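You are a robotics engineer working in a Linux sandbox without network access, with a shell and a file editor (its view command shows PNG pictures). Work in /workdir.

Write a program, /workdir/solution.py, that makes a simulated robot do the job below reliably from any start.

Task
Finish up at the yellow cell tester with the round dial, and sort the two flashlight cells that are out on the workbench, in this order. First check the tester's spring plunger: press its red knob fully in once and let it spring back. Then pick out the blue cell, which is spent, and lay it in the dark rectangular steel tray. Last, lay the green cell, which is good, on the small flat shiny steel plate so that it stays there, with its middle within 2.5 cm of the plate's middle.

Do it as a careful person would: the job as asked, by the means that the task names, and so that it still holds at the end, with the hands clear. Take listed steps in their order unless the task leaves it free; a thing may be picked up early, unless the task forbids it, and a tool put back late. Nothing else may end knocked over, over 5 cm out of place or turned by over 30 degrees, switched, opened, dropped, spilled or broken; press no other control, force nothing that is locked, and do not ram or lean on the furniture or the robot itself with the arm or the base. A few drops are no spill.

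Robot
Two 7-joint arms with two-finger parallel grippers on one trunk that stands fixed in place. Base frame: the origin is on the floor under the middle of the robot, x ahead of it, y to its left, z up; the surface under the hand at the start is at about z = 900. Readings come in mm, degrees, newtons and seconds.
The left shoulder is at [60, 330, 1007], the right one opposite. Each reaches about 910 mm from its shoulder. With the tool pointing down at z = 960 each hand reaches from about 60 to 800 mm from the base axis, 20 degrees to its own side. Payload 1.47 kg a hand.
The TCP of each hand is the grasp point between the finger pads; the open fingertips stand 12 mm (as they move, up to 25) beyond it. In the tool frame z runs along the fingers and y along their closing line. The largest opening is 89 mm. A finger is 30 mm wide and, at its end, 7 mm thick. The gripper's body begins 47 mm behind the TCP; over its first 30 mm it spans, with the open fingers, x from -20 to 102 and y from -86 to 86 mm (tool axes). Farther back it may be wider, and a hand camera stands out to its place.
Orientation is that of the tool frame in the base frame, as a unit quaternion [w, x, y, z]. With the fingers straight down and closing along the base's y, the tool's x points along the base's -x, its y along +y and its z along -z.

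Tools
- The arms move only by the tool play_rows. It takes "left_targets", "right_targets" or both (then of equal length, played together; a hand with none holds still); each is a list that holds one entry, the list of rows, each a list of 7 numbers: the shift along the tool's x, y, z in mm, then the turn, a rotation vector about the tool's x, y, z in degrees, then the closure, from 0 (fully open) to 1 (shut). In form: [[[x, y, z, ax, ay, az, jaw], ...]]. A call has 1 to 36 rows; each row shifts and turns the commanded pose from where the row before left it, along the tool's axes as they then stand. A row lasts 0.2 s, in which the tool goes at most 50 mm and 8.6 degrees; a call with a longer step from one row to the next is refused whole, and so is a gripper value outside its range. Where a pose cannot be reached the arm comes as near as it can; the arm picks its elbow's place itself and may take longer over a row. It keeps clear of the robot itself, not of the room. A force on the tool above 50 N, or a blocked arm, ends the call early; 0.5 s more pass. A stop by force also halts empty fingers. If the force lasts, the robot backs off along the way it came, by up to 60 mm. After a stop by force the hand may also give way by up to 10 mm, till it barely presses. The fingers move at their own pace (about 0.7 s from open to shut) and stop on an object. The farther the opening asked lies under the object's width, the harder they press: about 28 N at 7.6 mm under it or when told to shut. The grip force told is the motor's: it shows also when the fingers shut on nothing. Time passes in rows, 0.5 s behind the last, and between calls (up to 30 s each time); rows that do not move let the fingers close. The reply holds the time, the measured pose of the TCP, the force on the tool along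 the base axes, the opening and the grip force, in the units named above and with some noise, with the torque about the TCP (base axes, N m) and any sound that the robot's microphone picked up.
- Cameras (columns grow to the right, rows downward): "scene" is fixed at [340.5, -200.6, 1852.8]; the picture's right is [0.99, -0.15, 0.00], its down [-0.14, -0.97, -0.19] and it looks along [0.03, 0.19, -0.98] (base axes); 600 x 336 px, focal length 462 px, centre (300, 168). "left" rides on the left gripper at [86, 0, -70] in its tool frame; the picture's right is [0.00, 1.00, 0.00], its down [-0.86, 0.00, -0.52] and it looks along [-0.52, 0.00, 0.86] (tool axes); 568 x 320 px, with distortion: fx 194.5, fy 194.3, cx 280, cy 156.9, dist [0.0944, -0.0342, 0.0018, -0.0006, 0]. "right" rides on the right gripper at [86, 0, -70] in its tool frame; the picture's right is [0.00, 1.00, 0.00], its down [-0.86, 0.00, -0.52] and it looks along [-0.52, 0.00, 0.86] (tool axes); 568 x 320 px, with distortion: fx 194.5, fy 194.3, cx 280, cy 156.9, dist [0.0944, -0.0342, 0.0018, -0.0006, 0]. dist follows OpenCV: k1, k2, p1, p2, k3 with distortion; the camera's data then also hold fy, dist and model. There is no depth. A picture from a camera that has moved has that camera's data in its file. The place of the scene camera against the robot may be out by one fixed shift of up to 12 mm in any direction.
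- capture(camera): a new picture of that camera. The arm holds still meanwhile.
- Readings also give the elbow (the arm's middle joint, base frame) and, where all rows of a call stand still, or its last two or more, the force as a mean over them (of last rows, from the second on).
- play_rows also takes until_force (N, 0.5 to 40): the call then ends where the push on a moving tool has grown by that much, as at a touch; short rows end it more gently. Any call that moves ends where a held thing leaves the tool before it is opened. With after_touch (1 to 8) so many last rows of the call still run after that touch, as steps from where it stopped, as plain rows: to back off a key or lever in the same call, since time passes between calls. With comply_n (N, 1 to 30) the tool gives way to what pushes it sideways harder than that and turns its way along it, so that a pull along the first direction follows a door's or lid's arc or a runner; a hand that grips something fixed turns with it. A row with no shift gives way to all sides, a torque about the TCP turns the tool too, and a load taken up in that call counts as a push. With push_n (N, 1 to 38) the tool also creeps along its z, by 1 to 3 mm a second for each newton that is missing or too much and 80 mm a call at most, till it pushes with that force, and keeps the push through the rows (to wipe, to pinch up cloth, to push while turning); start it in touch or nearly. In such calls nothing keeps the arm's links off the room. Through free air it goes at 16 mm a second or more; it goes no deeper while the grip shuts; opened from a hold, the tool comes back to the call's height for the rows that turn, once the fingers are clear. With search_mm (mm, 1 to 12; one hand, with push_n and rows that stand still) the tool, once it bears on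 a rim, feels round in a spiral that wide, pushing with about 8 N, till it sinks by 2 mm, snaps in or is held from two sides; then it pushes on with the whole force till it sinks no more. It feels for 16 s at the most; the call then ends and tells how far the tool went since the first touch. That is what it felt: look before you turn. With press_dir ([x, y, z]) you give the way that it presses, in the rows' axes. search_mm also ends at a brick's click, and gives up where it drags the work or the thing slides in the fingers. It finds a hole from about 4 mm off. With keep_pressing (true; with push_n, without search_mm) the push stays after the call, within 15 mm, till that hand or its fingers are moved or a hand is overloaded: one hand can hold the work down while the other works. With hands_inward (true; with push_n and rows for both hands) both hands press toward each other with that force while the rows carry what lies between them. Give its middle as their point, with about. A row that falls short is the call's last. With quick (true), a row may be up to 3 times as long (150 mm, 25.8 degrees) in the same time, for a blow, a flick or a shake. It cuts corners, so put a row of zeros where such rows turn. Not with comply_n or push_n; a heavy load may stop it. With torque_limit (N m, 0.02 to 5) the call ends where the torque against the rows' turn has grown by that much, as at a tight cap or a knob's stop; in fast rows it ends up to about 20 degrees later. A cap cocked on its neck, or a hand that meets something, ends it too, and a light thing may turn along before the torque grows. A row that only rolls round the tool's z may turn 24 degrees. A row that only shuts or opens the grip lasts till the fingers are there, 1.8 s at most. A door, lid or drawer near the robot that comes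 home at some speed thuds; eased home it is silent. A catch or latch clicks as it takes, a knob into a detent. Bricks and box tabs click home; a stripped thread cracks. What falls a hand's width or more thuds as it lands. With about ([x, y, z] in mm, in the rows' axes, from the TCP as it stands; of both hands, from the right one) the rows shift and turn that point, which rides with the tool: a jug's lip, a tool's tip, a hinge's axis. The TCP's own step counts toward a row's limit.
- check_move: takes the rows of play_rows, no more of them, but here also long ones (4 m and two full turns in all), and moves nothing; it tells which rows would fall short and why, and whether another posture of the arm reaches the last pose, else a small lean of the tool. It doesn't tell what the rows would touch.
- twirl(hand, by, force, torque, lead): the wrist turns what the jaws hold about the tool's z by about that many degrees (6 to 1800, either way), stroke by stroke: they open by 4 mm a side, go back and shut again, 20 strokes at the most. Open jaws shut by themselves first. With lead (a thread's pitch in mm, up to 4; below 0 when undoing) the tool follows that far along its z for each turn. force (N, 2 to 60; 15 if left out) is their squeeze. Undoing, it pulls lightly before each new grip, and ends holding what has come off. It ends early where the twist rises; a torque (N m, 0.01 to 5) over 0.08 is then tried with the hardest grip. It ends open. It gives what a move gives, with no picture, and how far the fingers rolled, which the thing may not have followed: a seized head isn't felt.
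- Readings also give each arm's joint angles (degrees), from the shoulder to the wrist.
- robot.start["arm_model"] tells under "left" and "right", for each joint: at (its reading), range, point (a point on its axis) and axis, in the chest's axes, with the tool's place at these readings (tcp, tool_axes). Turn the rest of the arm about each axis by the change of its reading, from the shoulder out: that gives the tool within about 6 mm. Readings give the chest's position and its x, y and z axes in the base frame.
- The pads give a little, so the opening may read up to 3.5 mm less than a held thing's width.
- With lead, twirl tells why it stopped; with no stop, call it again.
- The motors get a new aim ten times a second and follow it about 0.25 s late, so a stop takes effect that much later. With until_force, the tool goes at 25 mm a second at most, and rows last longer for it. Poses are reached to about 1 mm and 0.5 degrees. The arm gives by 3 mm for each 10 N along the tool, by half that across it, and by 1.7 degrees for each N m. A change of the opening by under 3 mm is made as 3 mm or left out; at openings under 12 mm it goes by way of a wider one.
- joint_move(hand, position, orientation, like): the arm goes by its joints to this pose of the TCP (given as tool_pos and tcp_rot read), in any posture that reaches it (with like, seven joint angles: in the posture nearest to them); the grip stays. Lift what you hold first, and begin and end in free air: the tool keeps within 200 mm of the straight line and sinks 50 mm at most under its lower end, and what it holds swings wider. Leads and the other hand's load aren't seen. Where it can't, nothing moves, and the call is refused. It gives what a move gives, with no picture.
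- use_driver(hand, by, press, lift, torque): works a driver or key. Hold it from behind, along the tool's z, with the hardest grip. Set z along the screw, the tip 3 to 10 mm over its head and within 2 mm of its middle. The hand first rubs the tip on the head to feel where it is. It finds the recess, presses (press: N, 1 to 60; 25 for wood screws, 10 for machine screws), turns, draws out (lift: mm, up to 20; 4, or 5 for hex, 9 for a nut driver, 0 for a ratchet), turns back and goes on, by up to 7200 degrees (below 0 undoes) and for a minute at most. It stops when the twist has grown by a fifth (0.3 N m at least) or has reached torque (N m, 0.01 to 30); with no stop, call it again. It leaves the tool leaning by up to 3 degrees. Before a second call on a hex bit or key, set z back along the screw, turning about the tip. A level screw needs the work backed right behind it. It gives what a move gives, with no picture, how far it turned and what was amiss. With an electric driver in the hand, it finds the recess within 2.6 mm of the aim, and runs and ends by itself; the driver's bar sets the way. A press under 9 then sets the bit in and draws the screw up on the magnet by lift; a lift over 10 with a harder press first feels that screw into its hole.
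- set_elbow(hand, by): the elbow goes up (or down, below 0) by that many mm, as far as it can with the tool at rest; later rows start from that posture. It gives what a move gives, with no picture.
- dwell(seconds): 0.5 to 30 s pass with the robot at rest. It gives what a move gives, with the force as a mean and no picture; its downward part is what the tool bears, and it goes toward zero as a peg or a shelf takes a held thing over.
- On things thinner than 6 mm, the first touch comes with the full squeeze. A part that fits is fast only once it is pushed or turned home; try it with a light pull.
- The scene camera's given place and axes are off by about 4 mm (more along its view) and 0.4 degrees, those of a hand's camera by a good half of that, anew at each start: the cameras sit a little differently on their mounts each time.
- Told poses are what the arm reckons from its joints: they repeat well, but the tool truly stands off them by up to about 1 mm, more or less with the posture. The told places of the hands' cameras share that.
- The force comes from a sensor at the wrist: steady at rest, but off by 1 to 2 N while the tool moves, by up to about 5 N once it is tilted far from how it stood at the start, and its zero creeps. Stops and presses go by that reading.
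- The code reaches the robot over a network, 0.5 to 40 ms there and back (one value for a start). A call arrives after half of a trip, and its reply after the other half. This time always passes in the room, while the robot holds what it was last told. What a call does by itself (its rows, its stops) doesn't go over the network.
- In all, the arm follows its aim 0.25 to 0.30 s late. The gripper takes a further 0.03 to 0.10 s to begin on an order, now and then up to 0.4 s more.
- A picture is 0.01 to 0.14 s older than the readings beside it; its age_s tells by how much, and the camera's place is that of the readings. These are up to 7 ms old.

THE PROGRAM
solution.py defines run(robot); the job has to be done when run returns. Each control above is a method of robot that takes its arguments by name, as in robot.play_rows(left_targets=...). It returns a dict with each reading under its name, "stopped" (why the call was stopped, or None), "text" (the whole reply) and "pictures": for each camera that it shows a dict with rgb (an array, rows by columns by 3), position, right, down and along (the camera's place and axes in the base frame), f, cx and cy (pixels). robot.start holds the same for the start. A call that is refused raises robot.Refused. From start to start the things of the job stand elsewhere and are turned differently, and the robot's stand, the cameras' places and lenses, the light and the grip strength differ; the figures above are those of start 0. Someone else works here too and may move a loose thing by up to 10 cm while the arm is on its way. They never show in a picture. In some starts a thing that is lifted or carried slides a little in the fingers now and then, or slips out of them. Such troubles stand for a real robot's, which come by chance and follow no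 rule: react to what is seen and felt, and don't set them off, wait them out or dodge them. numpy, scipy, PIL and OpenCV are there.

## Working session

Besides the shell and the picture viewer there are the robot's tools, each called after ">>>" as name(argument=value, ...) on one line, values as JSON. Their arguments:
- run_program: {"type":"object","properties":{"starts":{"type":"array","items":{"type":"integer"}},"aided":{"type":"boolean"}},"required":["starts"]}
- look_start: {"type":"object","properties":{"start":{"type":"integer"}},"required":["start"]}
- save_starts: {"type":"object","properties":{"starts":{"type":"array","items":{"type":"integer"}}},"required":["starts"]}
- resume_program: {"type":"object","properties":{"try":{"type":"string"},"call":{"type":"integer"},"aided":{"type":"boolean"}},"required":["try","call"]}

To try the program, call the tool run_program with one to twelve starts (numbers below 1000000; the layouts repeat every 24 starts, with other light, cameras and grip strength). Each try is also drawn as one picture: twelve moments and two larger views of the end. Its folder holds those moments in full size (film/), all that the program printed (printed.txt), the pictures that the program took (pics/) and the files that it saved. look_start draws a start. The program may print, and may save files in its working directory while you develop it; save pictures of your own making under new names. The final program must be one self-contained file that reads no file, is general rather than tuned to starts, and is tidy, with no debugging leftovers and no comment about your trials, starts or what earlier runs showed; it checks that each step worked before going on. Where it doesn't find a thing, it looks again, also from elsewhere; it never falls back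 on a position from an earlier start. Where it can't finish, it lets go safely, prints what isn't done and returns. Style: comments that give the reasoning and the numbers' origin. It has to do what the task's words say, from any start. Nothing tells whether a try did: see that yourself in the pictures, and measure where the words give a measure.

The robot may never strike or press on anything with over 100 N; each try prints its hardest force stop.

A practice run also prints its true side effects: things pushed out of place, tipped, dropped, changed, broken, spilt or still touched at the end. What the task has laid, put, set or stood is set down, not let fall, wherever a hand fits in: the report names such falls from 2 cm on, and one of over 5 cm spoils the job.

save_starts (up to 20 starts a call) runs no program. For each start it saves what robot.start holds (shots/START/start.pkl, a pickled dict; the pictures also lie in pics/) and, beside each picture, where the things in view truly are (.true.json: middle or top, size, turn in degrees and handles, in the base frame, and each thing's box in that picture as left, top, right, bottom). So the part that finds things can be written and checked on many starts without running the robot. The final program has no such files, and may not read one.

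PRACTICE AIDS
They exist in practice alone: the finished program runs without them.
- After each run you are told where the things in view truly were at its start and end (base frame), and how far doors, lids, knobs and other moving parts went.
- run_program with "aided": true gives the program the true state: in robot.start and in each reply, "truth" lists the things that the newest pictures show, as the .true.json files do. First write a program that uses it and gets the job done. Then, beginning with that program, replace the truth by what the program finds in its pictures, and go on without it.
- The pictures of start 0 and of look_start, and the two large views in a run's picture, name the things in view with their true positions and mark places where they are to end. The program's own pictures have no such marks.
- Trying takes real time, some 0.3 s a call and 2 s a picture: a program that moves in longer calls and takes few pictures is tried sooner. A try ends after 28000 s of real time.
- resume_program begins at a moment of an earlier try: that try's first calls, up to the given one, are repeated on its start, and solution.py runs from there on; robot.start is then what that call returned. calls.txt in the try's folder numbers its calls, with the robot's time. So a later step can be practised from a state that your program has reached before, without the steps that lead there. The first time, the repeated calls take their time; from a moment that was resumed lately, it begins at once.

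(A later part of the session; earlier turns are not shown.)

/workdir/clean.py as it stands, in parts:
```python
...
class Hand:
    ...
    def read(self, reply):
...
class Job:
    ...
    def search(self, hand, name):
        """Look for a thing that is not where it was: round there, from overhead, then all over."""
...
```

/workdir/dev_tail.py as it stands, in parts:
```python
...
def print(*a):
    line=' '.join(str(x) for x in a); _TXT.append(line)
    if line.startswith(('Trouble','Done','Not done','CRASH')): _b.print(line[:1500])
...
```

>>> run_program(starts=[30000,31013,32026,33039,34052,35065,36078,37091,38104,39117,40130,41143])

```text
start 30000: the program ran to its end; ended at 192 s after 111 calls; force stops 0; side effects: none; picture: runs/031_start30000/film.png
truly, at the start (base frame, mm): cell tester plunger middle [580.0, -127.0, 920.0], slid to -0.0 (shut 0.0, open 12.0); loose blue cell middle [572.0, -60.0, 928.0], turned -180.0 degrees; steel parts dish middle [413.0, -216.0, 915.0], turned 69.0 degrees; loose green cell middle [475.0, 14.0, 912.0], turned 90.0 degrees; steel plate middle [354.0, 155.0, 906.0], turned 21.0 degrees; thirteen millimetre wrench middle [280.0, -401.0, 902.0], turned 90.0 degrees; dry wheel bearing middle [400.0, -400.0, 909.0], turned 90.0 degrees; hub lug nut middle [700.0, 31.0, 917.0], turned 90.0 degrees; work light switch middle [421.0, 429.0, 933.0], turned to -24.0 degrees (shut -24.0, open 24.0); door remote door button middle [308.0, -593.0, 926.0], slid to -0.0 (shut 0.0, open 5.0); idler arm bushing middle [640.0, -400.0, 928.0], slid to 0.0 (shut 0.0, open 12.0); door remote middle [320.0, -590.0, 910.0], turned 105.0 degrees; work light middle [380.0, 500.0, 933.0], turned -180.0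 degrees
truly, at the end (base frame, mm): cell tester plunger middle [580.0, -127.0, 920.0], slid to -0.0 (shut 0.0, open 12.0); loose blue cell middle [412.0, -217.0, 915.0], turned 150.0 degrees; steel parts dish middle [413.0, -216.0, 915.0], turned 69.0 degrees; loose green cell middle [353.0, 159.0, 924.0], turned 89.0 degrees; steel plate middle [354.0, 155.0, 906.0], turned 21.0 degrees; dry wheel bearing middle [400.0, -400.0, 909.0], turned 90.0 degrees; thirteen millimetre wrench middle [280.0, -401.0, 902.0], turned 90.0 degrees; door remote door button middle [308.0, -593.0, 926.0], slid to -0.0 (shut 0.0, open 5.0); door remote middle [320.0, -590.0, 910.0], turned 105.0 degrees; idler arm bushing middle [640.0, -400.0, 928.0], slid to 0.0 (shut 0.0, open 12.0); idler arm middle [654.0, -439.0, 915.0], turned -70.0 degrees; blue shop rag middle [615.0, -569.0, 912.0], its own corners [[668.0, -631.0, 903.0], [673.0, -622.0, 909.0], [689.0, -612.0, 910.0], [667.0, -630.0, 919.0]], 29% lying open
truly, parts that move: cell tester plunger slides from 0 (shut) to 12 (open) mm: -0 at the start, -0 to 12 on the way, -0 at the end; work light switch turns from -24 (shut) to 24 (open) degrees: -24 at the start, -24 to -24 on the way, -24 at the end; door remote door button slides from 0 (shut) to 5 (open) mm: -0 at the start, -0 to -0 on the way, -0 at the end; idler arm bushing slides from 0 (shut) to 12 (open) mm: 0 at the start, 0 to 0 on the way, 0 at the end; bearing packer ram slides from 0 (shut) to 42 (open) mm: -0 at the start, -0 to -0 on the way, -0 at the end
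Trouble: the fingers met something beside the blue cell.
Trouble: the fingers met something beside the blue cell.
Trouble: the green cell is no longer where it was seen.
Trouble: the green cell slipped out of the fingers.
Done.

start 31013: the program ran to its end; ended at 113 s after 68 calls; force stops 0; side effects: none; picture: runs/031_start31013/film.png
truly, at the start (base frame, mm): cell tester plunger middle [580.0, -127.0, 920.0], slid to -0.0 (shut 0.0, open 12.0); loose blue cell middle [572.0, -60.0, 928.0], turned -180.0 degrees; steel parts dish middle [346.0, -133.0, 915.0], turned -138.0 degrees; loose green cell middle [440.0, 129.0, 912.0], turned 90.0 degrees; steel plate middle [521.0, 144.0, 906.0], turned -98.0 degrees; thirteen millimetre wrench middle [280.0, -400.0, 902.0], turned 90.0 degrees; dry wheel bearing middle [400.0, -400.0, 909.0], turned 90.0 degrees; hub lug nut middle [632.0, 80.0, 917.0], turned 90.0 degrees; work light switch middle [421.0, 429.0, 933.0], turned to -24.0 degrees (shut -24.0, open 24.0); idler arm bushing middle [640.0, -400.0, 928.0], slid to 0.0 (shut 0.0, open 12.0); door remote door button middle [309.0, -593.0, 926.0], slid to -0.0 (shut 0.0, open 5.0); door remote middle [320.0, -590.0, 910.0], turned 105.0 degrees; work light middle [380.0, 500.0, 933.0], turned -180.0 degrees; idler arm middle [655.0, -439.0, 915.0], turned -70.0 degrees
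truly, at the end (base frame, mm): cell tester plunger middle [580.0, -127.0, 920.0], slid to -0.0 (shut 0.0, open 12.0); loose blue cell middle [344.0, -132.0, 915.0], turned -179.0 degrees; steel parts dish middle [346.0, -133.0, 915.0], turned -138.0 degrees; loose green cell middle [520.0, 144.0, 924.0], turned 90.0 degrees; steel plate middle [521.0, 144.0, 906.0], turned -98.0 degrees; work light switch middle [421.0, 429.0, 933.0], turned to -24.0 degrees (shut -24.0, open 24.0); dry wheel bearing middle [400.0, -400.0, 909.0], turned 90.0 degrees; thirteen millimetre wrench middle [280.0, -400.0, 902.0], turned 90.0 degrees; work light middle [380.0, 500.0, 933.0], turned -180.0 degrees; door remote door button middle [309.0, -593.0, 926.0], slid to -0.0 (shut 0.0, open 5.0); door remote middle [320.0, -590.0, 910.0], turned 105.0 degrees; flat light pack middle [380.0, 626.0, 933.0], turned -180.0 degrees; idler arm bushing middle [640.0, -400.0, 928.0], slid to 0.0 (shut 0.0, open 12.0); idler arm middle [655.0, -439.0, 915.0], turned -70.0 degrees; blue shop rag middle [615.0, -568.0, 912.0], its own corners [[668.0, -631.0, 903.0], [673.0, -621.0, 909.0], [689.0, -611.0, 910.0], [668.0, -630.0, 919.0]], 29% lying open
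truly, parts that move: cell tester plunger slides from 0 (shut) to 12 (open) mm: -0 at the start, -0 to 12 on the way, -0 at the end; work light switch turns from -24 (shut) to 24 (open) degrees: -24 at the start, -24 to -24 on the way, -24 at the end; idler arm bushing slides from 0 (shut) to 12 (open) mm: 0 at the start, 0 to 0 on the way, 0 at the end; door remote door button slides from 0 (shut) to 5 (open) mm: -0 at the start, -0 to -0 on the way, -0 at the end; bearing packer ram slides from 0 (shut) to 42 (open) mm: -0 at the start, -0 to -0 on the way, -0 at the end; line winder crank turns from 0 (shut) to 360 (open) degrees: 0 at the start, 0 to 0 on the way, 0 at the end
Done.

start 32026: the program ran to its end; ended at 146 s after 84 calls; force stops 0; side effects: none; picture: runs/031_start32026/film.png
truly, at the start (base frame, mm): cell tester plunger middle [580.0, -77.0, 920.0], slid to -0.0 (shut 0.0, open 12.0); loose blue cell middle [572.0, -10.0, 928.0], turned -180.0 degrees; steel parts dish middle [279.0, -67.0, 915.0], turned -2.0 degrees; loose green cell middle [443.0, 24.0, 912.0], turned 90.0 degrees; steel plate middle [503.0, 203.0, 906.0], turned 30.0 degrees; dry wheel bearing middle [400.0, -350.0, 909.0], turned 90.0 degrees; thirteen millimetre wrench middle [280.0, -350.0, 902.0], turned 90.0 degrees; idler arm bushing middle [640.0, -350.0, 928.0], slid to 0.0 (shut 0.0, open 12.0); work light switch middle [421.0, 479.0, 933.0], turned to -24.0 degrees (shut -24.0, open 24.0); hub lug nut middle [700.0, 101.0, 917.0], turned 90.0 degrees; door remote door button middle [309.0, -543.0, 926.0], slid to -0.0 (shut 0.0, open 5.0)
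truly, at the end (base frame, mm): cell tester plunger middle [580.0, -77.0, 920.0], slid to -0.0 (shut 0.0, open 12.0); loose blue cell middle [278.0, -68.0, 915.0], turned 180.0 degrees; steel parts dish middle [279.0, -67.0, 915.0], turned -2.0 degrees; loose green cell middle [503.0, 204.0, 924.0], turned 93.0 degrees; steel plate middle [503.0, 203.0, 906.0], turned 30.0 degrees; dry wheel bearing middle [400.0, -350.0, 909.0], turned 90.0 degrees; thirteen millimetre wrench middle [280.0, -350.0, 902.0], turned 90.0 degrees; work light switch middle [421.0, 479.0, 933.0], turned to -24.0 degrees (shut -24.0, open 24.0); work light middle [380.0, 550.0, 933.0], turned -180.0 degrees; door remote door button middle [309.0, -543.0, 926.0], slid to -0.0 (shut 0.0, open 5.0); door remote middle [320.0, -540.0, 910.0], turned 105.0 degrees; idler arm bushing middle [640.0, -350.0, 928.0], slid to 0.0 (shut 0.0, open 12.0); idler arm middle [655.0, -389.0, 915.0], turned -70.0 degrees; blue shop rag middle [615.0, -518.0, 912.0], its own corners [[668.0, -581.0, 903.0], [673.0, -571.0, 909.0], [689.0, -561.0, 910.0], [668.0, -580.0, 919.0]], 29% lying open
truly, parts that move: cell tester plunger slides from 0 (shut) to 12 (open) mm: -0 at the start, -0 to 12 on the way, -0 at the end; idler arm bushing slides from 0 (shut) to 12 (open) mm: 0 at the start, 0 to 0 on the way, 0 at the end; work light switch turns from -24 (shut) to 24 (open) degrees: -24 at the start, -24 to -24 on the way, -24 at the end; door remote door button slides from 0 (shut) to 5 (open) mm: -0 at the start, -0 to -0 on the way, -0 at the end; bearing packer ram slides from 0 (shut) to 42 (open) mm: -0 at the start, -0 to -0 on the way, -0 at the end; bench cabinet right first drawer slides from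 0 (shut) to 294 (open) mm: 0 at the start, 0 to 0 on the way, 0 at the end; bench cabinet middle first drawer slides from 0 (shut) to 294 (open) mm: 0 at the start, 0 to 0 on the way, 0 at the end; bench cabinet right second drawer slides from 0 (shut) to 294 (open) mm: 0 at the start, 0 to 0 on the way, 0 at the end
Trouble: the green cell slipped out of the fingers.
Done.

start 33039: the program ran to its end; ended at 118 s after 71 calls; force stops 0; side effects: none; picture: runs/031_start33039/film.png
truly, at the start (base frame, mm): cell tester plunger middle [580.0, -77.0, 920.0], slid to -0.0 (shut 0.0, open 12.0); loose blue cell middle [572.0, -10.0, 928.0], turned -180.0 degrees; steel parts dish middle [407.0, -123.0, 915.0], turned -126.0 degrees; loose green cell middle [527.0, 172.0, 912.0], turned 90.0 degrees; steel plate middle [396.0, 215.0, 906.0], turned 163.0 degrees; dry wheel bearing middle [400.0, -350.0, 909.0], turned 90.0 degrees; thirteen millimetre wrench middle [280.0, -350.0, 902.0], turned 90.0 degrees; work light switch middle [421.0, 479.0, 933.0], turned to -24.0 degrees (shut -24.0, open 24.0); idler arm bushing middle [640.0, -350.0, 928.0], slid to 0.0 (shut 0.0, open 12.0)
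truly, at the end (base frame, mm): cell tester plunger middle [580.0, -77.0, 920.0], slid to -0.0 (shut 0.0, open 12.0); loose blue cell middle [406.0, -123.0, 915.0], turned -179.0 degrees; steel parts dish middle [407.0, -123.0, 915.0], turned -126.0 degrees; loose green cell middle [396.0, 215.0, 924.0], turned 90.0 degrees; steel plate middle [396.0, 215.0, 906.0], turned 163.0 degrees; dry wheel bearing middle [400.0, -350.0, 909.0], turned 90.0 degrees; thirteen millimetre wrench middle [280.0, -350.0, 902.0], turned 90.0 degrees; work light switch middle [421.0, 479.0, 933.0], turned to -24.0 degrees (shut -24.0, open 24.0); work light middle [380.0, 550.0, 933.0], turned -180.0 degrees; door remote door button middle [309.0, -543.0, 926.0], slid to -0.0 (shut 0.0, open 5.0); door remote middle [320.0, -540.0, 910.0], turned 105.0 degrees; idler arm bushing middle [640.0, -350.0, 928.0], slid to 0.0 (shut 0.0, open 12.0); flat light pack middle [380.0, 676.0, 933.0], turned -180.0 degrees; idler arm middle [655.0, -389.0, 915.0], turned -70.0 degrees; blue shop rag middle [615.0, -518.0, 912.0], its own corners [[668.0, -581.0, 903.0], [673.0, -571.0, 909.0], [689.0, -561.0, 910.0], [668.0, -580.0, 919.0]], 29% lying open
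truly, parts that move: cell tester plunger slides from 0 (shut) to 12 (open) mm: -0 at the start, -0 to 12 on the way, -0 at the end; work light switch turns from -24 (shut) to 24 (open) degrees: -24 at the start, -24 to -24 on the way, -24 at the end; idler arm bushing slides from 0 (shut) to 12 (open) mm: 0 at the start, 0 to 0 on the way, 0 at the end; bearing packer ram slides from 0 (shut) to 42 (open) mm: -0 at the start, -0 to -0 on the way, -0 at the end; door remote door button slides from 0 (shut) to 5 (open) mm: -0 at the start, -0 to -0 on the way, -0 at the end; heat gun trigger slides from 0 (shut) to 9 (open) mm: -0 at the start, -0 to -0 on the way, -0 at the end
Done.

start 34052: the program ran to its end; ended at 192 s after 108 calls; force stops 0; side effects: none; picture: runs/031_start34052/film.png
truly, at the start (base frame, mm): cell tester plunger middle [580.0, -127.0, 920.0], slid to -0.0 (shut 0.0, open 12.0); loose blue cell middle [572.0, -60.0, 928.0], turned -180.0 degrees; steel parts dish middle [298.0, -131.0, 915.0], turned -19.0 degrees; loose green cell middle [466.0, 76.0, 912.0], turned 90.0 degrees; steel plate middle [314.0, 160.0, 906.0], turned 158.0 degrees; thirteen millimetre wrench middle [280.0, -400.0, 902.0], turned 90.0 degrees; dry wheel bearing middle [400.0, -400.0, 909.0], turned 90.0 degrees; work light switch middle [421.0, 429.0, 933.0], turned to -24.0 degrees (shut -24.0, open 24.0); bench cabinet right first drawer middle [393.0, -240.0, 743.0], slid to 0.0 (shut 0.0, open 294.0); idler arm bushing middle [640.0, -400.0, 928.0], slid to 0.0 (shut 0.0, open 12.0); door remote door button middle [309.0, -593.0, 926.0], slid to -0.0 (shut 0.0, open 5.0); door remote middle [320.0, -590.0, 910.0], turned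 105.0 degrees
truly, at the end (base frame, mm): cell tester plunger middle [580.0, -127.0, 920.0], slid to -0.0 (shut 0.0, open 12.0); loose blue cell middle [313.0, -191.0, 915.0], turned -137.0 degrees; steel parts dish middle [311.0, -191.0, 915.0], turned -19.0 degrees; loose green cell middle [319.0, 158.0, 924.0], turned 88.0 degrees; steel plate middle [314.0, 160.0, 906.0], turned 158.0 degrees; work light switch middle [421.0, 429.0, 933.0], turned to -24.0 degrees (shut -24.0, open 24.0); dry wheel bearing middle [400.0, -400.0, 909.0], turned 90.0 degrees; thirteen millimetre wrench middle [280.0, -400.0, 902.0], turned 90.0 degrees; work light middle [380.0, 500.0, 933.0], turned -180.0 degrees; door remote door button middle [309.0, -593.0, 926.0], slid to -0.0 (shut 0.0, open 5.0); door remote middle [320.0, -590.0, 910.0], turned 105.0 degrees; flat light pack middle [380.0, 626.0, 933.0], turned -180.0 degrees; idler arm bushing middle [640.0, -400.0, 928.0], slid to 0.0 (shut 0.0, open 12.0); idler arm middle [655.0, -439.0, 915.0], turned -70.0 degrees; blue shop rag middle [615.0, -568.0, 912.0], its own corners [[668.0, -631.0, 903.0], [673.0, -621.0, 909.0], [689.0, -611.0, 910.0], [668.0, -630.0, 919.0]], 29% lying open; bench cabinet middle first drawer middle [392.0, 391.0, 743.0], slid to 0.0 (shut 0.0, open 294.0)
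truly, parts that move: cell tester plunger slides from 0 (shut) to 12 (open) mm: -0 at the start, -0 to 12 on the way, -0 at the end; work light switch turns from -24 (shut) to 24 (open) degrees: -24 at the start, -24 to -24 on the way, -24 at the end; bench cabinet right first drawer slides from 0 (shut) to 294 (open) mm: 0 at the start, 0 to 0 on the way, 0 at the end; idler arm bushing slides from 0 (shut) to 12 (open) mm: 0 at the start, 0 to 0 on the way, 0 at the end; door remote door button slides from 0 (shut) to 5 (open) mm: -0 at the start, -0 to -0 on the way, -0 at the end; bench cabinet middle first drawer slides from 0 (shut) to 294 (open) mm: 0 at the start, 0 to 0 on the way, 0 at the end; bearing packer ram slides from 0 (shut) to 42 (open) mm: -0 at the start, -0 to -0 on the way, -0 at the end; bench cabinet right second drawer slides from 0 (shut) to 294 (open) mm: 0 at the start, 0 to 0 on the way, 0 at the end
Trouble: the blue cell slipped out of the fingers.
Trouble: the blue cell slipped out of the fingers.
Trouble: the green cell slipped out of the fingers.
Done.

start 35065: the program ran to its end; ended at 112 s after 66 calls; force stops 0; side effects: none; picture: runs/031_start35065/film.png
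truly, at the start (base frame, mm): cell tester plunger middle [580.0, -177.0, 920.0], slid to -0.0 (shut 0.0, open 12.0); loose blue cell middle [572.0, -110.0, 928.0], turned -180.0 degrees; steel parts dish middle [392.0, -199.0, 915.0], turned 158.0 degrees; loose green cell middle [486.0, 9.0, 912.0], turned 90.0 degrees; steel plate middle [306.0, 73.0, 906.0], turned -165.0 degrees; thirteen millimetre wrench middle [280.0, -450.0, 902.0], turned 90.0 degrees; dry wheel bearing middle [400.0, -450.0, 909.0], turned 90.0 degrees; hub lug nut middle [668.0, 30.0, 917.0], turned 90.0 degrees; work light switch middle [421.0, 379.0, 933.0], turned to -24.0 degrees (shut -24.0, open 24.0); bench cabinet right first drawer middle [393.0, -290.0, 743.0], slid to 0.0 (shut 0.0, open 294.0)
truly, at the end (base frame, mm): cell tester plunger middle [580.0, -177.0, 920.0], slid to -0.0 (shut 0.0, open 12.0); loose blue cell middle [391.0, -197.0, 915.0], turned -179.0 degrees; steel parts dish middle [392.0, -199.0, 915.0], turned 158.0 degrees; loose green cell middle [304.0, 71.0, 924.0], turned 90.0 degrees; steel plate middle [306.0, 73.0, 906.0], turned -165.0 degrees; work light switch middle [421.0, 379.0, 933.0], turned to -24.0 degrees (shut -24.0, open 24.0); work light middle [380.0, 450.0, 933.0], turned -180.0 degrees; dry wheel bearing middle [400.0, -450.0, 909.0], turned 90.0 degrees; thirteen millimetre wrench middle [280.0, -450.0, 902.0], turned 90.0 degrees; flat light pack middle [380.0, 576.0, 933.0], turned -180.0 degrees; door remote door button middle [309.0, -643.0, 926.0], slid to -0.0 (shut 0.0, open 5.0); door remote middle [320.0, -640.0, 910.0], turned 105.0 degrees; idler arm bushing middle [640.0, -450.0, 928.0], slid to 0.0 (shut 0.0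, open 12.0); idler arm middle [655.0, -489.0, 915.0], turned -70.0 degrees; bench cabinet middle first drawer middle [392.0, 341.0, 743.0], slid to 0.0 (shut 0.0, open 294.0); bench cabinet right first drawer middle [393.0, -290.0, 743.0], slid to 0.0 (shut 0.0, open 294.0)
truly, parts that move: cell tester plunger slides from 0 (shut) to 12 (open) mm: -0 at the start, -0 to 12 on the way, -0 at the end; work light switch turns from -24 (shut) to 24 (open) degrees: -24 at the start, -24 to -24 on the way, -24 at the end; bench cabinet right first drawer slides from 0 (shut) to 294 (open) mm: 0 at the start, 0 to 0 on the way, 0 at the end; bench cabinet middle first drawer slides from 0 (shut) to 294 (open) mm: 0 at the start, 0 to 0 on the way, 0 at the end; bearing packer ram slides from 0 (shut) to 42 (open) mm: -0 at the start, -0 to -0 on the way, -0 at the end; idler arm bushing slides from 0 (shut) to 12 (open) mm: 0 at the start, 0 to 0 on the way, 0 at the end; bench cabinet right second drawer slides from 0 (shut) to 294 (open) mm: 0 at the start, 0 to 0 on the way, 0 at the end; door remote door button slides from 0 (shut) to 5 (open) mm: -0 at the start, -0 to -0 on the way, -0 at the end
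Done.

start 36078: the program ran to its end; ended at 108 s after 68 calls; force stops 0; side effects: none; picture: runs/031_start36078/film.png
truly, at the start (base frame, mm): cell tester plunger middle [680.0, -27.0, 920.0], slid to -0.0 (shut 0.0, open 12.0); loose blue cell middle [672.0, 40.0, 928.0], turned -180.0 degrees; steel parts dish middle [417.0, -79.0, 915.0], turned -59.0 degrees; loose green cell middle [525.0, 216.0, 912.0], turned 90.0 degrees; steel plate middle [418.0, 213.0, 906.0], turned 101.0 degrees; thirteen millimetre wrench middle [380.0, -301.0, 902.0], turned 90.0 degrees; dry wheel bearing middle [500.0, -300.0, 909.0], turned 90.0 degrees; bench cabinet right first drawer middle [492.0, -141.0, 743.0], slid to 0.0 (shut 0.0, open 294.0); door remote door button middle [408.0, -493.0, 926.0], slid to -0.0 (shut 0.0, open 5.0); door remote middle [420.0, -490.0, 910.0], turned 105.0 degrees
truly, at the end (base frame, mm): cell tester plunger middle [680.0, -27.0, 920.0], slid to -0.0 (shut 0.0, open 12.0); loose blue cell middle [414.0, -78.0, 915.0], turned 180.0 degrees; steel parts dish middle [417.0, -79.0, 915.0], turned -59.0 degrees; loose green cell middle [417.0, 212.0, 924.0], turned 90.0 degrees; steel plate middle [418.0, 213.0, 906.0], turned 101.0 degrees; thirteen millimetre wrench middle [380.0, -301.0, 902.0], turned 90.0 degrees; door remote door button middle [408.0, -493.0, 926.0], slid to -0.0 (shut 0.0, open 5.0); door remote middle [420.0, -490.0, 910.0], turned 105.0 degrees; dry wheel bearing middle [500.0, -300.0, 909.0], turned 90.0 degrees; work light switch middle [521.0, 529.0, 933.0], turned to -24.0 degrees (shut -24.0, open 24.0); work light middle [480.0, 600.0, 933.0], turned -180.0 degrees
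truly, parts that move: cell tester plunger slides from 0 (shut) to 12 (open) mm: -0 at the start, -0 to 12 on the way, -0 at the end; bench cabinet right first drawer slides from 0 (shut) to 294 (open) mm: 0 at the start, 0 to 0 on the way, 0 at the end; door remote door button slides from 0 (shut) to 5 (open) mm: -0 at the start, -0 to -0 on the way, -0 at the end; work light switch turns from -24 (shut) to 24 (open) degrees: -24 at the start, -24 to -24 on the way, -24 at the end; idler arm bushing slides from 0 (shut) to 12 (open) mm: 0 at the start, 0 to 0 on the way, 0 at the end; bearing packer ram slides from 0 (shut) to 42 (open) mm: -0 at the start, -0 to -0 on the way, -0 at the end; bench cabinet right second drawer slides from 0 (shut) to 294 (open) mm: 0 at the start, 0 to 0 on the way, 0 at the end; bench cabinet middle first drawer slides from 0 (shut) to 294 (open) mm: 0 at the start, 0 to 0 on the way, 0 at the end
Done.

start 37091: the program ran to its end; ended at 148 s after 82 calls; force stops 0; side effects: none; picture: runs/031_start37091/film.png
truly, at the start (base frame, mm): cell tester plunger middle [630.0, -177.0, 920.0], slid to -0.0 (shut 0.0, open 12.0); loose blue cell middle [622.0, -110.0, 928.0], turned -180.0 degrees; steel parts dish middle [355.0, -226.0, 915.0], turned 77.0 degrees; loose green cell middle [552.0, -1.0, 912.0], turned 90.0 degrees; steel plate middle [403.0, 162.0, 906.0], turned 43.0 degrees; work light switch middle [471.0, 379.0, 933.0], turned to -24.0 degrees (shut -24.0, open 24.0); thirteen millimetre wrench middle [330.0, -451.0, 902.0], turned 90.0 degrees; hub lug nut middle [750.0, -40.0, 917.0], turned 90.0 degrees; dry wheel bearing middle [450.0, -450.0, 909.0], turned 90.0 degrees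; work light middle [430.0, 450.0, 933.0], turned -180.0 degrees
truly, at the end (base frame, mm): cell tester plunger middle [630.0, -177.0, 920.0], slid to -0.0 (shut 0.0, open 12.0); loose blue cell middle [353.0, -225.0, 915.0], turned -179.0 degrees; steel parts dish middle [355.0, -226.0, 915.0], turned 77.0 degrees; loose green cell middle [403.0, 159.0, 924.0], turned 67.0 degrees; steel plate middle [403.0, 162.0, 906.0], turned 43.0 degrees; work light middle [430.0, 450.0, 933.0], turned -180.0 degrees; work light switch middle [471.0, 379.0, 933.0], turned to -24.0 degrees (shut -24.0, open 24.0); thirteen millimetre wrench middle [330.0, -451.0, 902.0], turned 90.0 degrees; dry wheel bearing middle [450.0, -450.0, 909.0], turned 90.0 degrees; flat light pack middle [430.0, 575.0, 933.0], turned -180.0 degrees; door remote door button middle [358.0, -643.0, 926.0], slid to -0.0 (shut 0.0, open 5.0); door remote middle [370.0, -640.0, 910.0], turned 105.0 degrees; medium cross head screwdriver middle [570.0, 666.0, 913.0], turned 86.0 degrees; idler arm bushing middle [690.0, -450.0, 928.0], slid to 0.0 (shut 0.0, open 12.0)
truly, parts that move: cell tester plunger slides from 0 (shut) to 12 (open) mm: -0 at the start, -0 to 12 on the way, -0 at the end; work light switch turns from -24 (shut) to 24 (open) degrees: -24 at the start, -24 to -24 on the way, -24 at the end; bearing packer ram slides from 0 (shut) to 42 (open) mm: -0 at the start, -0 to -0 on the way, -0 at the end; idler arm bushing slides from 0 (shut) to 12 (open) mm: 0 at the start, 0 to 0 on the way, 0 at the end; bench cabinet right first drawer slides from 0 (shut) to 294 (open) mm: 0 at the start, 0 to 0 on the way, 0 at the end; door remote door button slides from 0 (shut) to 5 (open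) mm: -0 at the start, -0 to -0 on the way, -0 at the end; bench cabinet right second drawer slides from 0 (shut) to 294 (open) mm: 0 at the start, 0 to 0 on the way, 0 at the end; bench cabinet middle first drawer slides from 0 (shut) to 294 (open) mm: 0 at the start, 0 to 0 on the way, 0 at the end
Trouble: the green cell slipped out of the fingers.
Done.

start 38104: the program ran to its end; ended at 113 s after 69 calls; force stops 0; side effects: none; picture: runs/031_start38104/film.png
truly, at the start (base frame, mm): cell tester plunger middle [580.0, -127.0, 920.0], slid to -0.0 (shut 0.0, open 12.0); loose blue cell middle [572.0, -60.0, 928.0], turned -180.0 degrees; steel parts dish middle [420.0, -219.0, 915.0], turned -21.0 degrees; loose green cell middle [496.0, -4.0, 912.0], turned 90.0 degrees; steel plate middle [390.0, 133.0, 906.0], turned 67.0 degrees; thirteen millimetre wrench middle [280.0, -400.0, 902.0], turned 90.0 degrees; dry wheel bearing middle [400.0, -400.0, 909.0], turned 90.0 degrees; work light switch middle [421.0, 429.0, 933.0], turned to -24.0 degrees (shut -24.0, open 24.0); hub lug nut middle [736.0, 80.0, 917.0], turned 90.0 degrees; idler arm bushing middle [640.0, -400.0, 928.0], slid to 0.0 (shut 0.0, open 12.0); door remote door button middle [309.0, -593.0, 926.0], slid to -0.0 (shut 0.0, open 5.0)
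truly, at the end (base frame, mm): cell tester plunger middle [580.0, -127.0, 920.0], slid to -0.0 (shut 0.0, open 12.0); loose blue cell middle [418.0, -218.0, 915.0], turned -179.0 degrees; steel parts dish middle [420.0, -219.0, 915.0], turned -21.0 degrees; loose green cell middle [389.0, 132.0, 924.0], turned 90.0 degrees; steel plate middle [390.0, 133.0, 906.0], turned 67.0 degrees; work light switch middle [421.0, 429.0, 933.0], turned to -24.0 degrees (shut -24.0, open 24.0); dry wheel bearing middle [400.0, -400.0, 909.0], turned 90.0 degrees; thirteen millimetre wrench middle [280.0, -400.0, 902.0], turned 90.0 degrees; work light middle [380.0, 500.0, 933.0], turned -180.0 degrees; door remote door button middle [309.0, -593.0, 926.0], slid to -0.0 (shut 0.0, open 5.0); door remote middle [320.0, -590.0, 910.0], turned 105.0 degrees; flat light pack middle [380.0, 626.0, 933.0], turned -180.0 degrees; idler arm bushing middle [640.0, -400.0, 928.0], slid to 0.0 (shut 0.0, open 12.0); idler arm middle [655.0, -439.0, 915.0], turned -70.0 degrees; blue shop rag middle [615.0, -568.0, 912.0], its own corners [[668.0, -631.0, 903.0], [673.0, -621.0, 909.0], [689.0, -611.0, 910.0], [668.0, -630.0, 919.0]], 29% lying open
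truly, parts that move: cell tester plunger slides from 0 (shut) to 12 (open) mm: -0 at the start, -0 to 12 on the way, -0 at the end; work light switch turns from -24 (shut) to 24 (open) degrees: -24 at the start, -24 to -24 on the way, -24 at the end; idler arm bushing slides from 0 (shut) to 12 (open) mm: 0 at the start, 0 to 0 on the way, 0 at the end; door remote door button slides from 0 (shut) to 5 (open) mm: -0 at the start, -0 to -0 on the way, -0 at the end; bearing packer ram slides from 0 (shut) to 42 (open) mm: -0 at the start, -0 to -0 on the way, -0 at the end
Done.

start 39117: the program ran to its end; ended at 145 s after 83 calls; force stops 0; side effects: none; picture: runs/031_start39117/film.png
truly, at the start (base frame, mm): cell tester plunger middle [580.0, -177.0, 920.0], slid to -0.0 (shut 0.0, open 12.0); loose blue cell middle [572.0, -110.0, 928.0], turned -180.0 degrees; steel parts dish middle [524.0, -271.0, 915.0], turned -91.0 degrees; loose green cell middle [497.0, 26.0, 912.0], turned 90.0 degrees; steel plate middle [384.0, -80.0, 906.0], turned -104.0 degrees; dry wheel bearing middle [400.0, -450.0, 909.0], turned 90.0 degrees; thirteen millimetre wrench middle [280.0, -450.0, 902.0], turned 90.0 degrees; idler arm bushing middle [640.0, -450.0, 928.0], slid to 0.0 (shut 0.0, open 12.0); work light switch middle [421.0, 379.0, 933.0], turned to -24.0 degrees (shut -24.0, open 24.0); idler arm middle [655.0, -489.0, 915.0], turned -70.0 degrees; door remote door button middle [309.0, -643.0, 926.0], slid to -0.0 (shut 0.0, open 5.0); door remote middle [320.0, -640.0, 910.0], turned 105.0 degrees; hub lug nut middle [700.0, -44.0, 917.0], turned 90.0 degrees; work light middle [380.0, 450.0, 933.0], turned -180.0 degrees
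truly, at the end (base frame, mm): cell tester plunger middle [580.0, -177.0, 920.0], slid to -0.0 (shut 0.0, open 12.0); loose blue cell middle [521.0, -305.0, 915.0], turned 166.0 degrees; steel parts dish middle [523.0, -306.0, 915.0], turned -92.0 degrees; loose green cell middle [384.0, -79.0, 924.0], turned 90.0 degrees; steel plate middle [384.0, -80.0, 906.0], turned -104.0 degrees; work light switch middle [421.0, 379.0, 933.0], turned to -24.0 degrees (shut -24.0, open 24.0); work light middle [380.0, 450.0, 933.0], turned -180.0 degrees; thirteen millimetre wrench middle [280.0, -450.0, 902.0], turned 90.0 degrees; dry wheel bearing middle [400.0, -450.0, 909.0], turned 90.0 degrees; flat light pack middle [380.0, 576.0, 933.0], turned -180.0 degrees; door remote door button middle [309.0, -643.0, 926.0], slid to -0.0 (shut 0.0, open 5.0); door remote middle [320.0, -640.0, 910.0], turned 105.0 degrees; idler arm bushing middle [640.0, -450.0, 928.0], slid to 0.0 (shut 0.0, open 12.0); medium cross head screwdriver middle [519.0, 666.0, 913.0], turned 86.0 degrees; idler arm middle [655.0, -489.0, 915.0], turned -70.0 degrees
truly, parts that move: cell tester plunger slides from 0 (shut) to 12 (open) mm: -0 at the start, -0 to 12 on the way, -0 at the end; idler arm bushing slides from 0 (shut) to 12 (open) mm: 0 at the start, 0 to 0 on the way, 0 at the end; work light switch turns from -24 (shut) to 24 (open) degrees: -24 at the start, -24 to -24 on the way, -24 at the end; door remote door button slides from 0 (shut) to 5 (open) mm: -0 at the start, -0 to -0 on the way, -0 at the end; bearing packer ram slides from 0 (shut) to 42 (open) mm: -0 at the start, -0 to -0 on the way, -0 at the end
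Done.

start 40130: the program ran to its end; ended at 113 s after 69 calls; force stops 0; side effects: none; picture: runs/031_start40130/film.png
truly, at the start (base frame, mm): cell tester plunger middle [580.0, -77.0, 920.0], slid to -0.0 (shut 0.0, open 12.0); loose blue cell middle [572.0, -10.0, 928.0], turned -180.0 degrees; steel parts dish middle [388.0, -123.0, 915.0], turned 128.0 degrees; loose green cell middle [551.0, 133.0, 912.0], turned 90.0 degrees; steel plate middle [491.0, 234.0, 906.0], turned 85.0 degrees; dry wheel bearing middle [400.0, -350.0, 909.0], turned 90.0 degrees; thirteen millimetre wrench middle [280.0, -350.0, 902.0], turned 90.0 degrees; work light switch middle [421.0, 479.0, 933.0], turned to -24.0 degrees (shut -24.0, open 24.0); idler arm bushing middle [640.0, -350.0, 928.0], slid to 0.0 (shut 0.0, open 12.0); hub lug nut middle [700.0, 84.0, 917.0], turned 90.0 degrees; idler arm middle [655.0, -389.0, 915.0], turned -70.0 degrees; door remote door button middle [309.0, -543.0, 926.0], slid to -0.0 (shut 0.0, open 5.0)
truly, at the end (base frame, mm): cell tester plunger middle [580.0, -77.0, 920.0], slid to -0.0 (shut 0.0, open 12.0); loose blue cell middle [387.0, -122.0, 915.0], turned -180.0 degrees; steel parts dish middle [388.0, -123.0, 915.0], turned 128.0 degrees; loose green cell middle [490.0, 234.0, 924.0], turned 105.0 degrees; steel plate middle [491.0, 234.0, 906.0], turned 85.0 degrees; dry wheel bearing middle [400.0, -350.0, 909.0], turned 90.0 degrees; thirteen millimetre wrench middle [280.0, -350.0, 902.0], turned 90.0 degrees; work light switch middle [421.0, 479.0, 933.0], turned to -24.0 degrees (shut -24.0, open 24.0); door remote door button middle [309.0, -543.0, 926.0], slid to -0.0 (shut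 0.0, open 5.0); work light middle [380.0, 550.0, 933.0], turned -180.0 degrees; door remote middle [320.0, -540.0, 910.0], turned 105.0 degrees; idler arm bushing middle [640.0, -350.0, 928.0], slid to 0.0 (shut 0.0, open 12.0); flat light pack middle [380.0, 676.0, 933.0], turned -180.0 degrees; idler arm middle [655.0, -389.0, 915.0], turned -70.0 degrees; blue shop rag middle [615.0, -518.0, 912.0], its own corners [[668.0, -581.0, 903.0], [673.0, -571.0, 909.0], [689.0, -561.0, 910.0], [668.0, -580.0, 919.0]], 29% lying open
truly, parts that move: cell tester plunger slides from 0 (shut) to 12 (open) mm: -0 at the start, -0 to 12 on the way, -0 at the end; work light switch turns from -24 (shut) to 24 (open) degrees: -24 at the start, -24 to -24 on the way, -24 at the end; idler arm bushing slides from 0 (shut) to 12 (open) mm: 0 at the start, 0 to 0 on the way, 0 at the end; door remote door button slides from 0 (shut) to 5 (open) mm: -0 at the start, -0 to -0 on the way, -0 at the end; bearing packer ram slides from 0 (shut) to 42 (open) mm: -0 at the start, -0 to -0 on the way, -0 at the end; line winder crank turns from 0 (shut) to 360 (open) degrees: 0 at the start, 0 to 0 on the way, 0 at the end; heat gun trigger slides from 0 (shut) to 9 (open) mm: -0 at the start, -0 to -0 on the way, -0 at the end
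Done.

start 41143: the program ran to its end; ended at 121 s after 69 calls; force stops 0; side effects: none; picture: runs/031_start41143/film.png
truly, at the start (base frame, mm): cell tester plunger middle [580.0, -127.0, 920.0], slid to -0.0 (shut 0.0, open 12.0); loose blue cell middle [572.0, -60.0, 928.0], turned -180.0 degrees; steel parts dish middle [325.0, -213.0, 915.0], turned 81.0 degrees; loose green cell middle [438.0, -17.0, 912.0], turned 90.0 degrees; steel plate middle [348.0, 130.0, 906.0], turned 71.0 degrees; dry wheel bearing middle [400.0, -400.0, 909.0], turned 90.0 degrees; thirteen millimetre wrench middle [280.0, -400.0, 902.0], turned 90.0 degrees; idler arm bushing middle [640.0, -400.0, 928.0], slid to 0.0 (shut 0.0, open 12.0); idler arm middle [655.0, -439.0, 915.0], turned -70.0 degrees; hub lug nut middle [635.0, 80.0, 917.0], turned 90.0 degrees; door remote door button middle [309.0, -593.0, 926.0], slid to -0.0 (shut 0.0, open 5.0); door remote middle [320.0, -590.0, 910.0], turned 105.0 degrees; blue shop rag middle [615.0, -568.0, 912.0], its own corners [[668.0, -631.0, 903.0], [673.0, -621.0, 909.0], [689.0, -611.0, 910.0], [668.0, -630.0, 919.0]], 29% lying open
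truly, at the end (base frame, mm): cell tester plunger middle [580.0, -127.0, 920.0], slid to -0.0 (shut 0.0, open 12.0); loose blue cell middle [324.0, -212.0, 915.0], turned 180.0 degrees; steel parts dish middle [325.0, -213.0, 915.0], turned 81.0 degrees; loose green cell middle [348.0, 130.0, 924.0], turned 90.0 degrees; steel plate middle [348.0, 130.0, 906.0], turned 71.0 degrees; work light switch middle [421.0, 429.0, 933.0], turned to -24.0 degrees (shut -24.0, open 24.0); dry wheel bearing middle [400.0, -400.0, 909.0], turned 90.0 degrees; thirteen millimetre wrench middle [280.0, -400.0, 902.0], turned 90.0 degrees; work light middle [380.0, 500.0, 933.0], turned -180.0 degrees; door remote door button middle [309.0, -593.0, 926.0], slid to -0.0 (shut 0.0, open 5.0); door remote middle [320.0, -590.0, 910.0], turned 105.0 degrees; idler arm bushing middle [640.0, -400.0, 928.0], slid to 0.0 (shut 0.0, open 12.0); idler arm middle [655.0, -439.0, 915.0], turned -70.0 degrees; blue shop rag middle [615.0, -568.0, 912.0], its own corners [[668.0, -631.0, 903.0], [673.0, -621.0, 909.0], [689.0, -611.0, 910.0], [668.0, -630.0, 919.0]], 29% lying open
truly, parts that move: cell tester plunger slides from 0 (shut) to 12 (open) mm: -0 at the start, -0 to 12 on the way, -0 at the end; idler arm bushing slides from 0 (shut) to 12 (open) mm: 0 at the start, 0 to 0 on the way, 0 at the end; door remote door button slides from 0 (shut) to 5 (open) mm: -0 at the start, -0 to -0 on the way, -0 at the end; work light switch turns from -24 (shut) to 24 (open) degrees: -24 at the start, -24 to -24 on the way, -24 at the end; bearing packer ram slides from 0 (shut) to 42 (open) mm: -0 at the start, -0 to -0 on the way, -0 at the end; bench cabinet right first drawer slides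 from 0 (shut) to 294 (open) mm: 0 at the start, 0 to 0 on the way, 0 at the end; bench cabinet middle first drawer slides from 0 (shut) to 294 (open) mm: 0 at the start, 0 to 0 on the way, 0 at the end; bench cabinet right second drawer slides from 0 (shut) to 294 (open) mm: 0 at the start, 0 to 0 on the way, 0 at the end
Done.
```

View /workdir/runs/031_start34052/film.png

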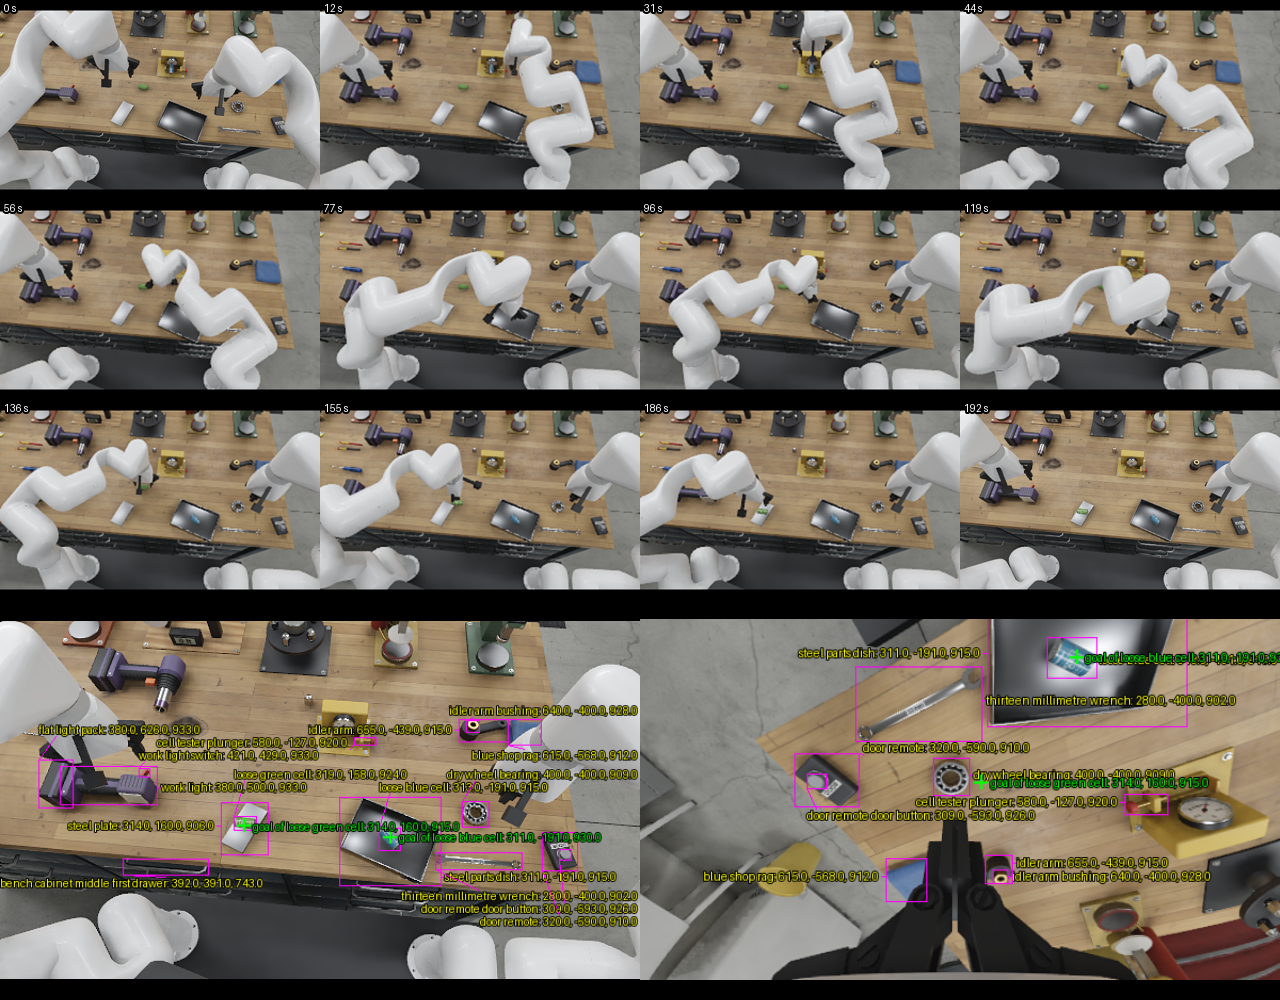

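```bash
cd /workdir && python3 - <<'E'
import glob,re,numpy as np
rows=[]
for f in sorted(glob.glob('runs/*/log.txt')):
    if int(f[5:8])<14: continue
    L=open(f).read().split('\n')
    errs=[];plans=[];last=None
    for i,l in enumerate(L):
        if 'see blue cell True' in l and 'ERR [' in l:
            e=[float(x) for x in l.split('ERR [')[1].strip(' ]').split()]
            m=float(re.search(r' m([\d.]+)',l).group(1)); last=(e,m)
        if 'plan_grasp' in l and last:
            errs.append(last); plans.append(re.search(r'lean=(-?\d+)',l).group(1))
            if len(errs)==2: break
    if len(errs)==2 and abs(errs[0][0][0])<20:
        print(f[5:22],[ (e[0][:2],e[1]) for e in errs],plans); rows.append([errs[0][0][0],errs[1][0][0],errs[0][0][1],errs[1][0][1]])
r=np.array(rows); print(len(r),r.mean(0),r.std(0))
E
sed -n 18,50p runs/031_start30000/calls.txt | tr '\n' ';'
```

```text
016_start10/log.t [([-2.3, -0.4], 0.89), ([-3.2, -0.1], 1.0)] ['20', '10']
016_start11/log.t [([2.7, 0.1], 0.97), ([2.8, 0.6], 0.94)] ['0', '20']
016_start14/log.t [([0.6, 0.2], 1.0), ([2.3, 0.9], 0.98)] ['10', '20']
016_start15/log.t [([0.6, -2.0], 0.88), ([1.3, -1.7], 1.0)] ['20', '20']
016_start7/log.tx [([0.5, 0.9], 1.0), ([3.1, 1.4], 1.0)] ['20', '0']
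017_start11/log.t [([1.9, -0.2], 1.0), ([3.7, 0.4], 0.67)] ['20', '20']
020_start7/log.tx [([-2.0, 1.1], 1.0), ([-1.7, 0.9], 1.0)] ['-10', '-10']
021_start7/log.tx [([0.8, 1.4], 0.99), ([-0.7, 1.7], 1.0)] ['20', '20']
022_start16/log.t [([1.2, -0.3], 1.0), ([2.8, 0.2], 1.0)] ['20', '20']
022_start17/log.t [([2.4, 0.9], 0.97), ([1.0, 0.8], 0.94)] ['0', '20']
022_start18/log.t [([-0.4, -1.6], 0.89), ([0.4, -1.4], 0.91)] ['0', '0']
022_start19/log.t [([0.2, -0.3], 1.0), ([2.0, 0.0], 1.0)] ['20', '0']
022_start20/log.t [([0.8, -1.1], 1.0), ([2.9, -1.1], 1.0)] ['20', '0']
022_start23/log.t [([1.6, 0.8], 0.91), ([1.0, 1.0], 1.0)] ['20', '20']
023_start7/log.tx [([4.2, 0.7], 1.0), ([7.4, 0.2], 0.99)] ['0', '0']
027_start20009/lo [([1.6, 0.3], 0.93), ([1.4, -0.0], 1.0)] ['20', '20']
027_start22027/lo [([3.5, 0.1], 1.0), ([7.2, 0.3], 0.91)] ['0', '20']
027_start24023/lo [([1.6, -1.2], 0.9), ([1.7, -0.9], 1.0)] ['20', '20']
18 [ 1.08333333  1.96666667 -0.03333333  0.17777778] [1.60355508 2.53837218 0.9321421  0.91624569]
18 29.0 s play_rows;19 29.0 s capture;20 30.9 s play_rows;21 33.0 s play_rows;22 33.0 s capture;23 35.5 s play_rows;24 35.5 s capture;25 37.8 s play_rows;26 38.9 s play_rows;27 38.9 s capture;28 42.0 s play_rows;29 44.7 s play_rows;30 46.4 s play_rows;31 48.7 s play_rows;32 48.8 s capture;33 51.3 s play_rows;34 51.3 s capture;35 53.7 s play_rows;36 54.8 s play_rows;37 54.8 s capture;38 57.8 s play_rows;39 60.6 s play_rows;40 62.4 s play_rows;41 65.5 s play_rows;42 69.5 s play_rows;43 69.5 s capture;44 72.1 s play_rows;45 72.1 s capture;46 74.2 s play_rows;47 75.4 s play_rows;48 75.4 s capture;49 78.0 s play_rows;50 79.6 s play_rows;
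```

```bash
cd /workdir && cat > solution.py <<'E'
def run(robot):
    s=robot.start
    print(s["right_tool_pos"],s["right_tcp_rot"],s["right_gripper_width"],s["stopped"])
E
```

```text
(no output)
```

>>> resume_program(try="031_start30000", call=29)

```text
start 30000: the program ran to its end; ended at 45 s after 0 calls; force stops 0; side effects: none; picture: runs/032_start30000/film.png
truly, at the start (base frame, mm): cell tester plunger middle [580.0, -127.0, 920.0], slid to -0.0 (shut 0.0, open 12.0); loose blue cell middle [572.0, -60.0, 928.0], turned -180.0 degrees; steel parts dish middle [413.0, -216.0, 915.0], turned 69.0 degrees; loose green cell middle [475.0, 14.0, 912.0], turned 90.0 degrees; steel plate middle [354.0, 155.0, 906.0], turned 21.0 degrees; thirteen millimetre wrench middle [280.0, -401.0, 902.0], turned 90.0 degrees; dry wheel bearing middle [400.0, -400.0, 909.0], turned 90.0 degrees; hub lug nut middle [700.0, 31.0, 917.0], turned 90.0 degrees; work light switch middle [421.0, 429.0, 933.0], turned to -24.0 degrees (shut -24.0, open 24.0); door remote door button middle [308.0, -593.0, 926.0], slid to -0.0 (shut 0.0, open 5.0); idler arm bushing middle [640.0, -400.0, 928.0], slid to 0.0 (shut 0.0, open 12.0); door remote middle [320.0, -590.0, 910.0], turned 105.0 degrees; work light middle [380.0, 500.0, 933.0], turned -180.0 degrees
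truly, at the end (base frame, mm): cell tester plunger middle [580.0, -127.0, 920.0], slid to -0.0 (shut 0.0, open 12.0); loose blue cell middle [572.0, -60.0, 928.0], turned -180.0 degrees; steel parts dish middle [413.0, -216.0, 915.0], turned 69.0 degrees; loose green cell middle [475.0, 14.0, 912.0], turned 90.0 degrees; steel plate middle [354.0, 155.0, 906.0], turned 21.0 degrees; hub lug nut middle [700.0, 31.0, 917.0], turned 90.0 degrees; work light switch middle [421.0, 429.0, 933.0], turned to -24.0 degrees (shut -24.0, open 24.0); work light middle [380.0, 500.0, 933.0], turned -180.0 degrees; hub lug nut middle [865.0, 51.0, 991.0], turned 90.0 degrees; hub lug nut middle [843.0, 119.0, 991.0], turned 90.0 degrees; idler arm bushing middle [640.0, -400.0, 928.0], slid to 0.0 (shut 0.0, open 12.0); dry wheel bearing middle [400.0, -400.0, 909.0], turned 90.0 degrees; bearing packer ram middle [900.0, -200.0, 1056.0], slid to -0.0 (shut 0.0, open 42.0); idler arm middle [654.0, -439.0, 915.0], turned -70.0 degrees; thirteen millimetre wrench middle [280.0, -401.0, 902.0], turned 90.0 degrees
truly, parts that move: cell tester plunger slides from 0 (shut) to 12 (open) mm: -0 at the start, -0 to 12 on the way, -0 at the end; work light switch turns from -24 (shut) to 24 (open) degrees: -24 at the start, -24 to -24 on the way, -24 at the end; door remote door button slides from 0 (shut) to 5 (open) mm: -0 at the start, -0 to -0 on the way, -0 at the end; idler arm bushing slides from 0 (shut) to 12 (open) mm: 0 at the start, 0 to 0 on the way, 0 at the end; bearing packer ram slides from 0 (shut) to 42 (open) mm: -0 at the start, -0 to -0 on the way, -0 at the end
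[562.6, -60.6, 949.7] [0.002, -0.005, 1.0, 0.0] 37.6 stopped in row 11 (right hand): the force on the tool changed by as much as was asked; the commanded pose now lies on the row's line, as far along as the tool got
```

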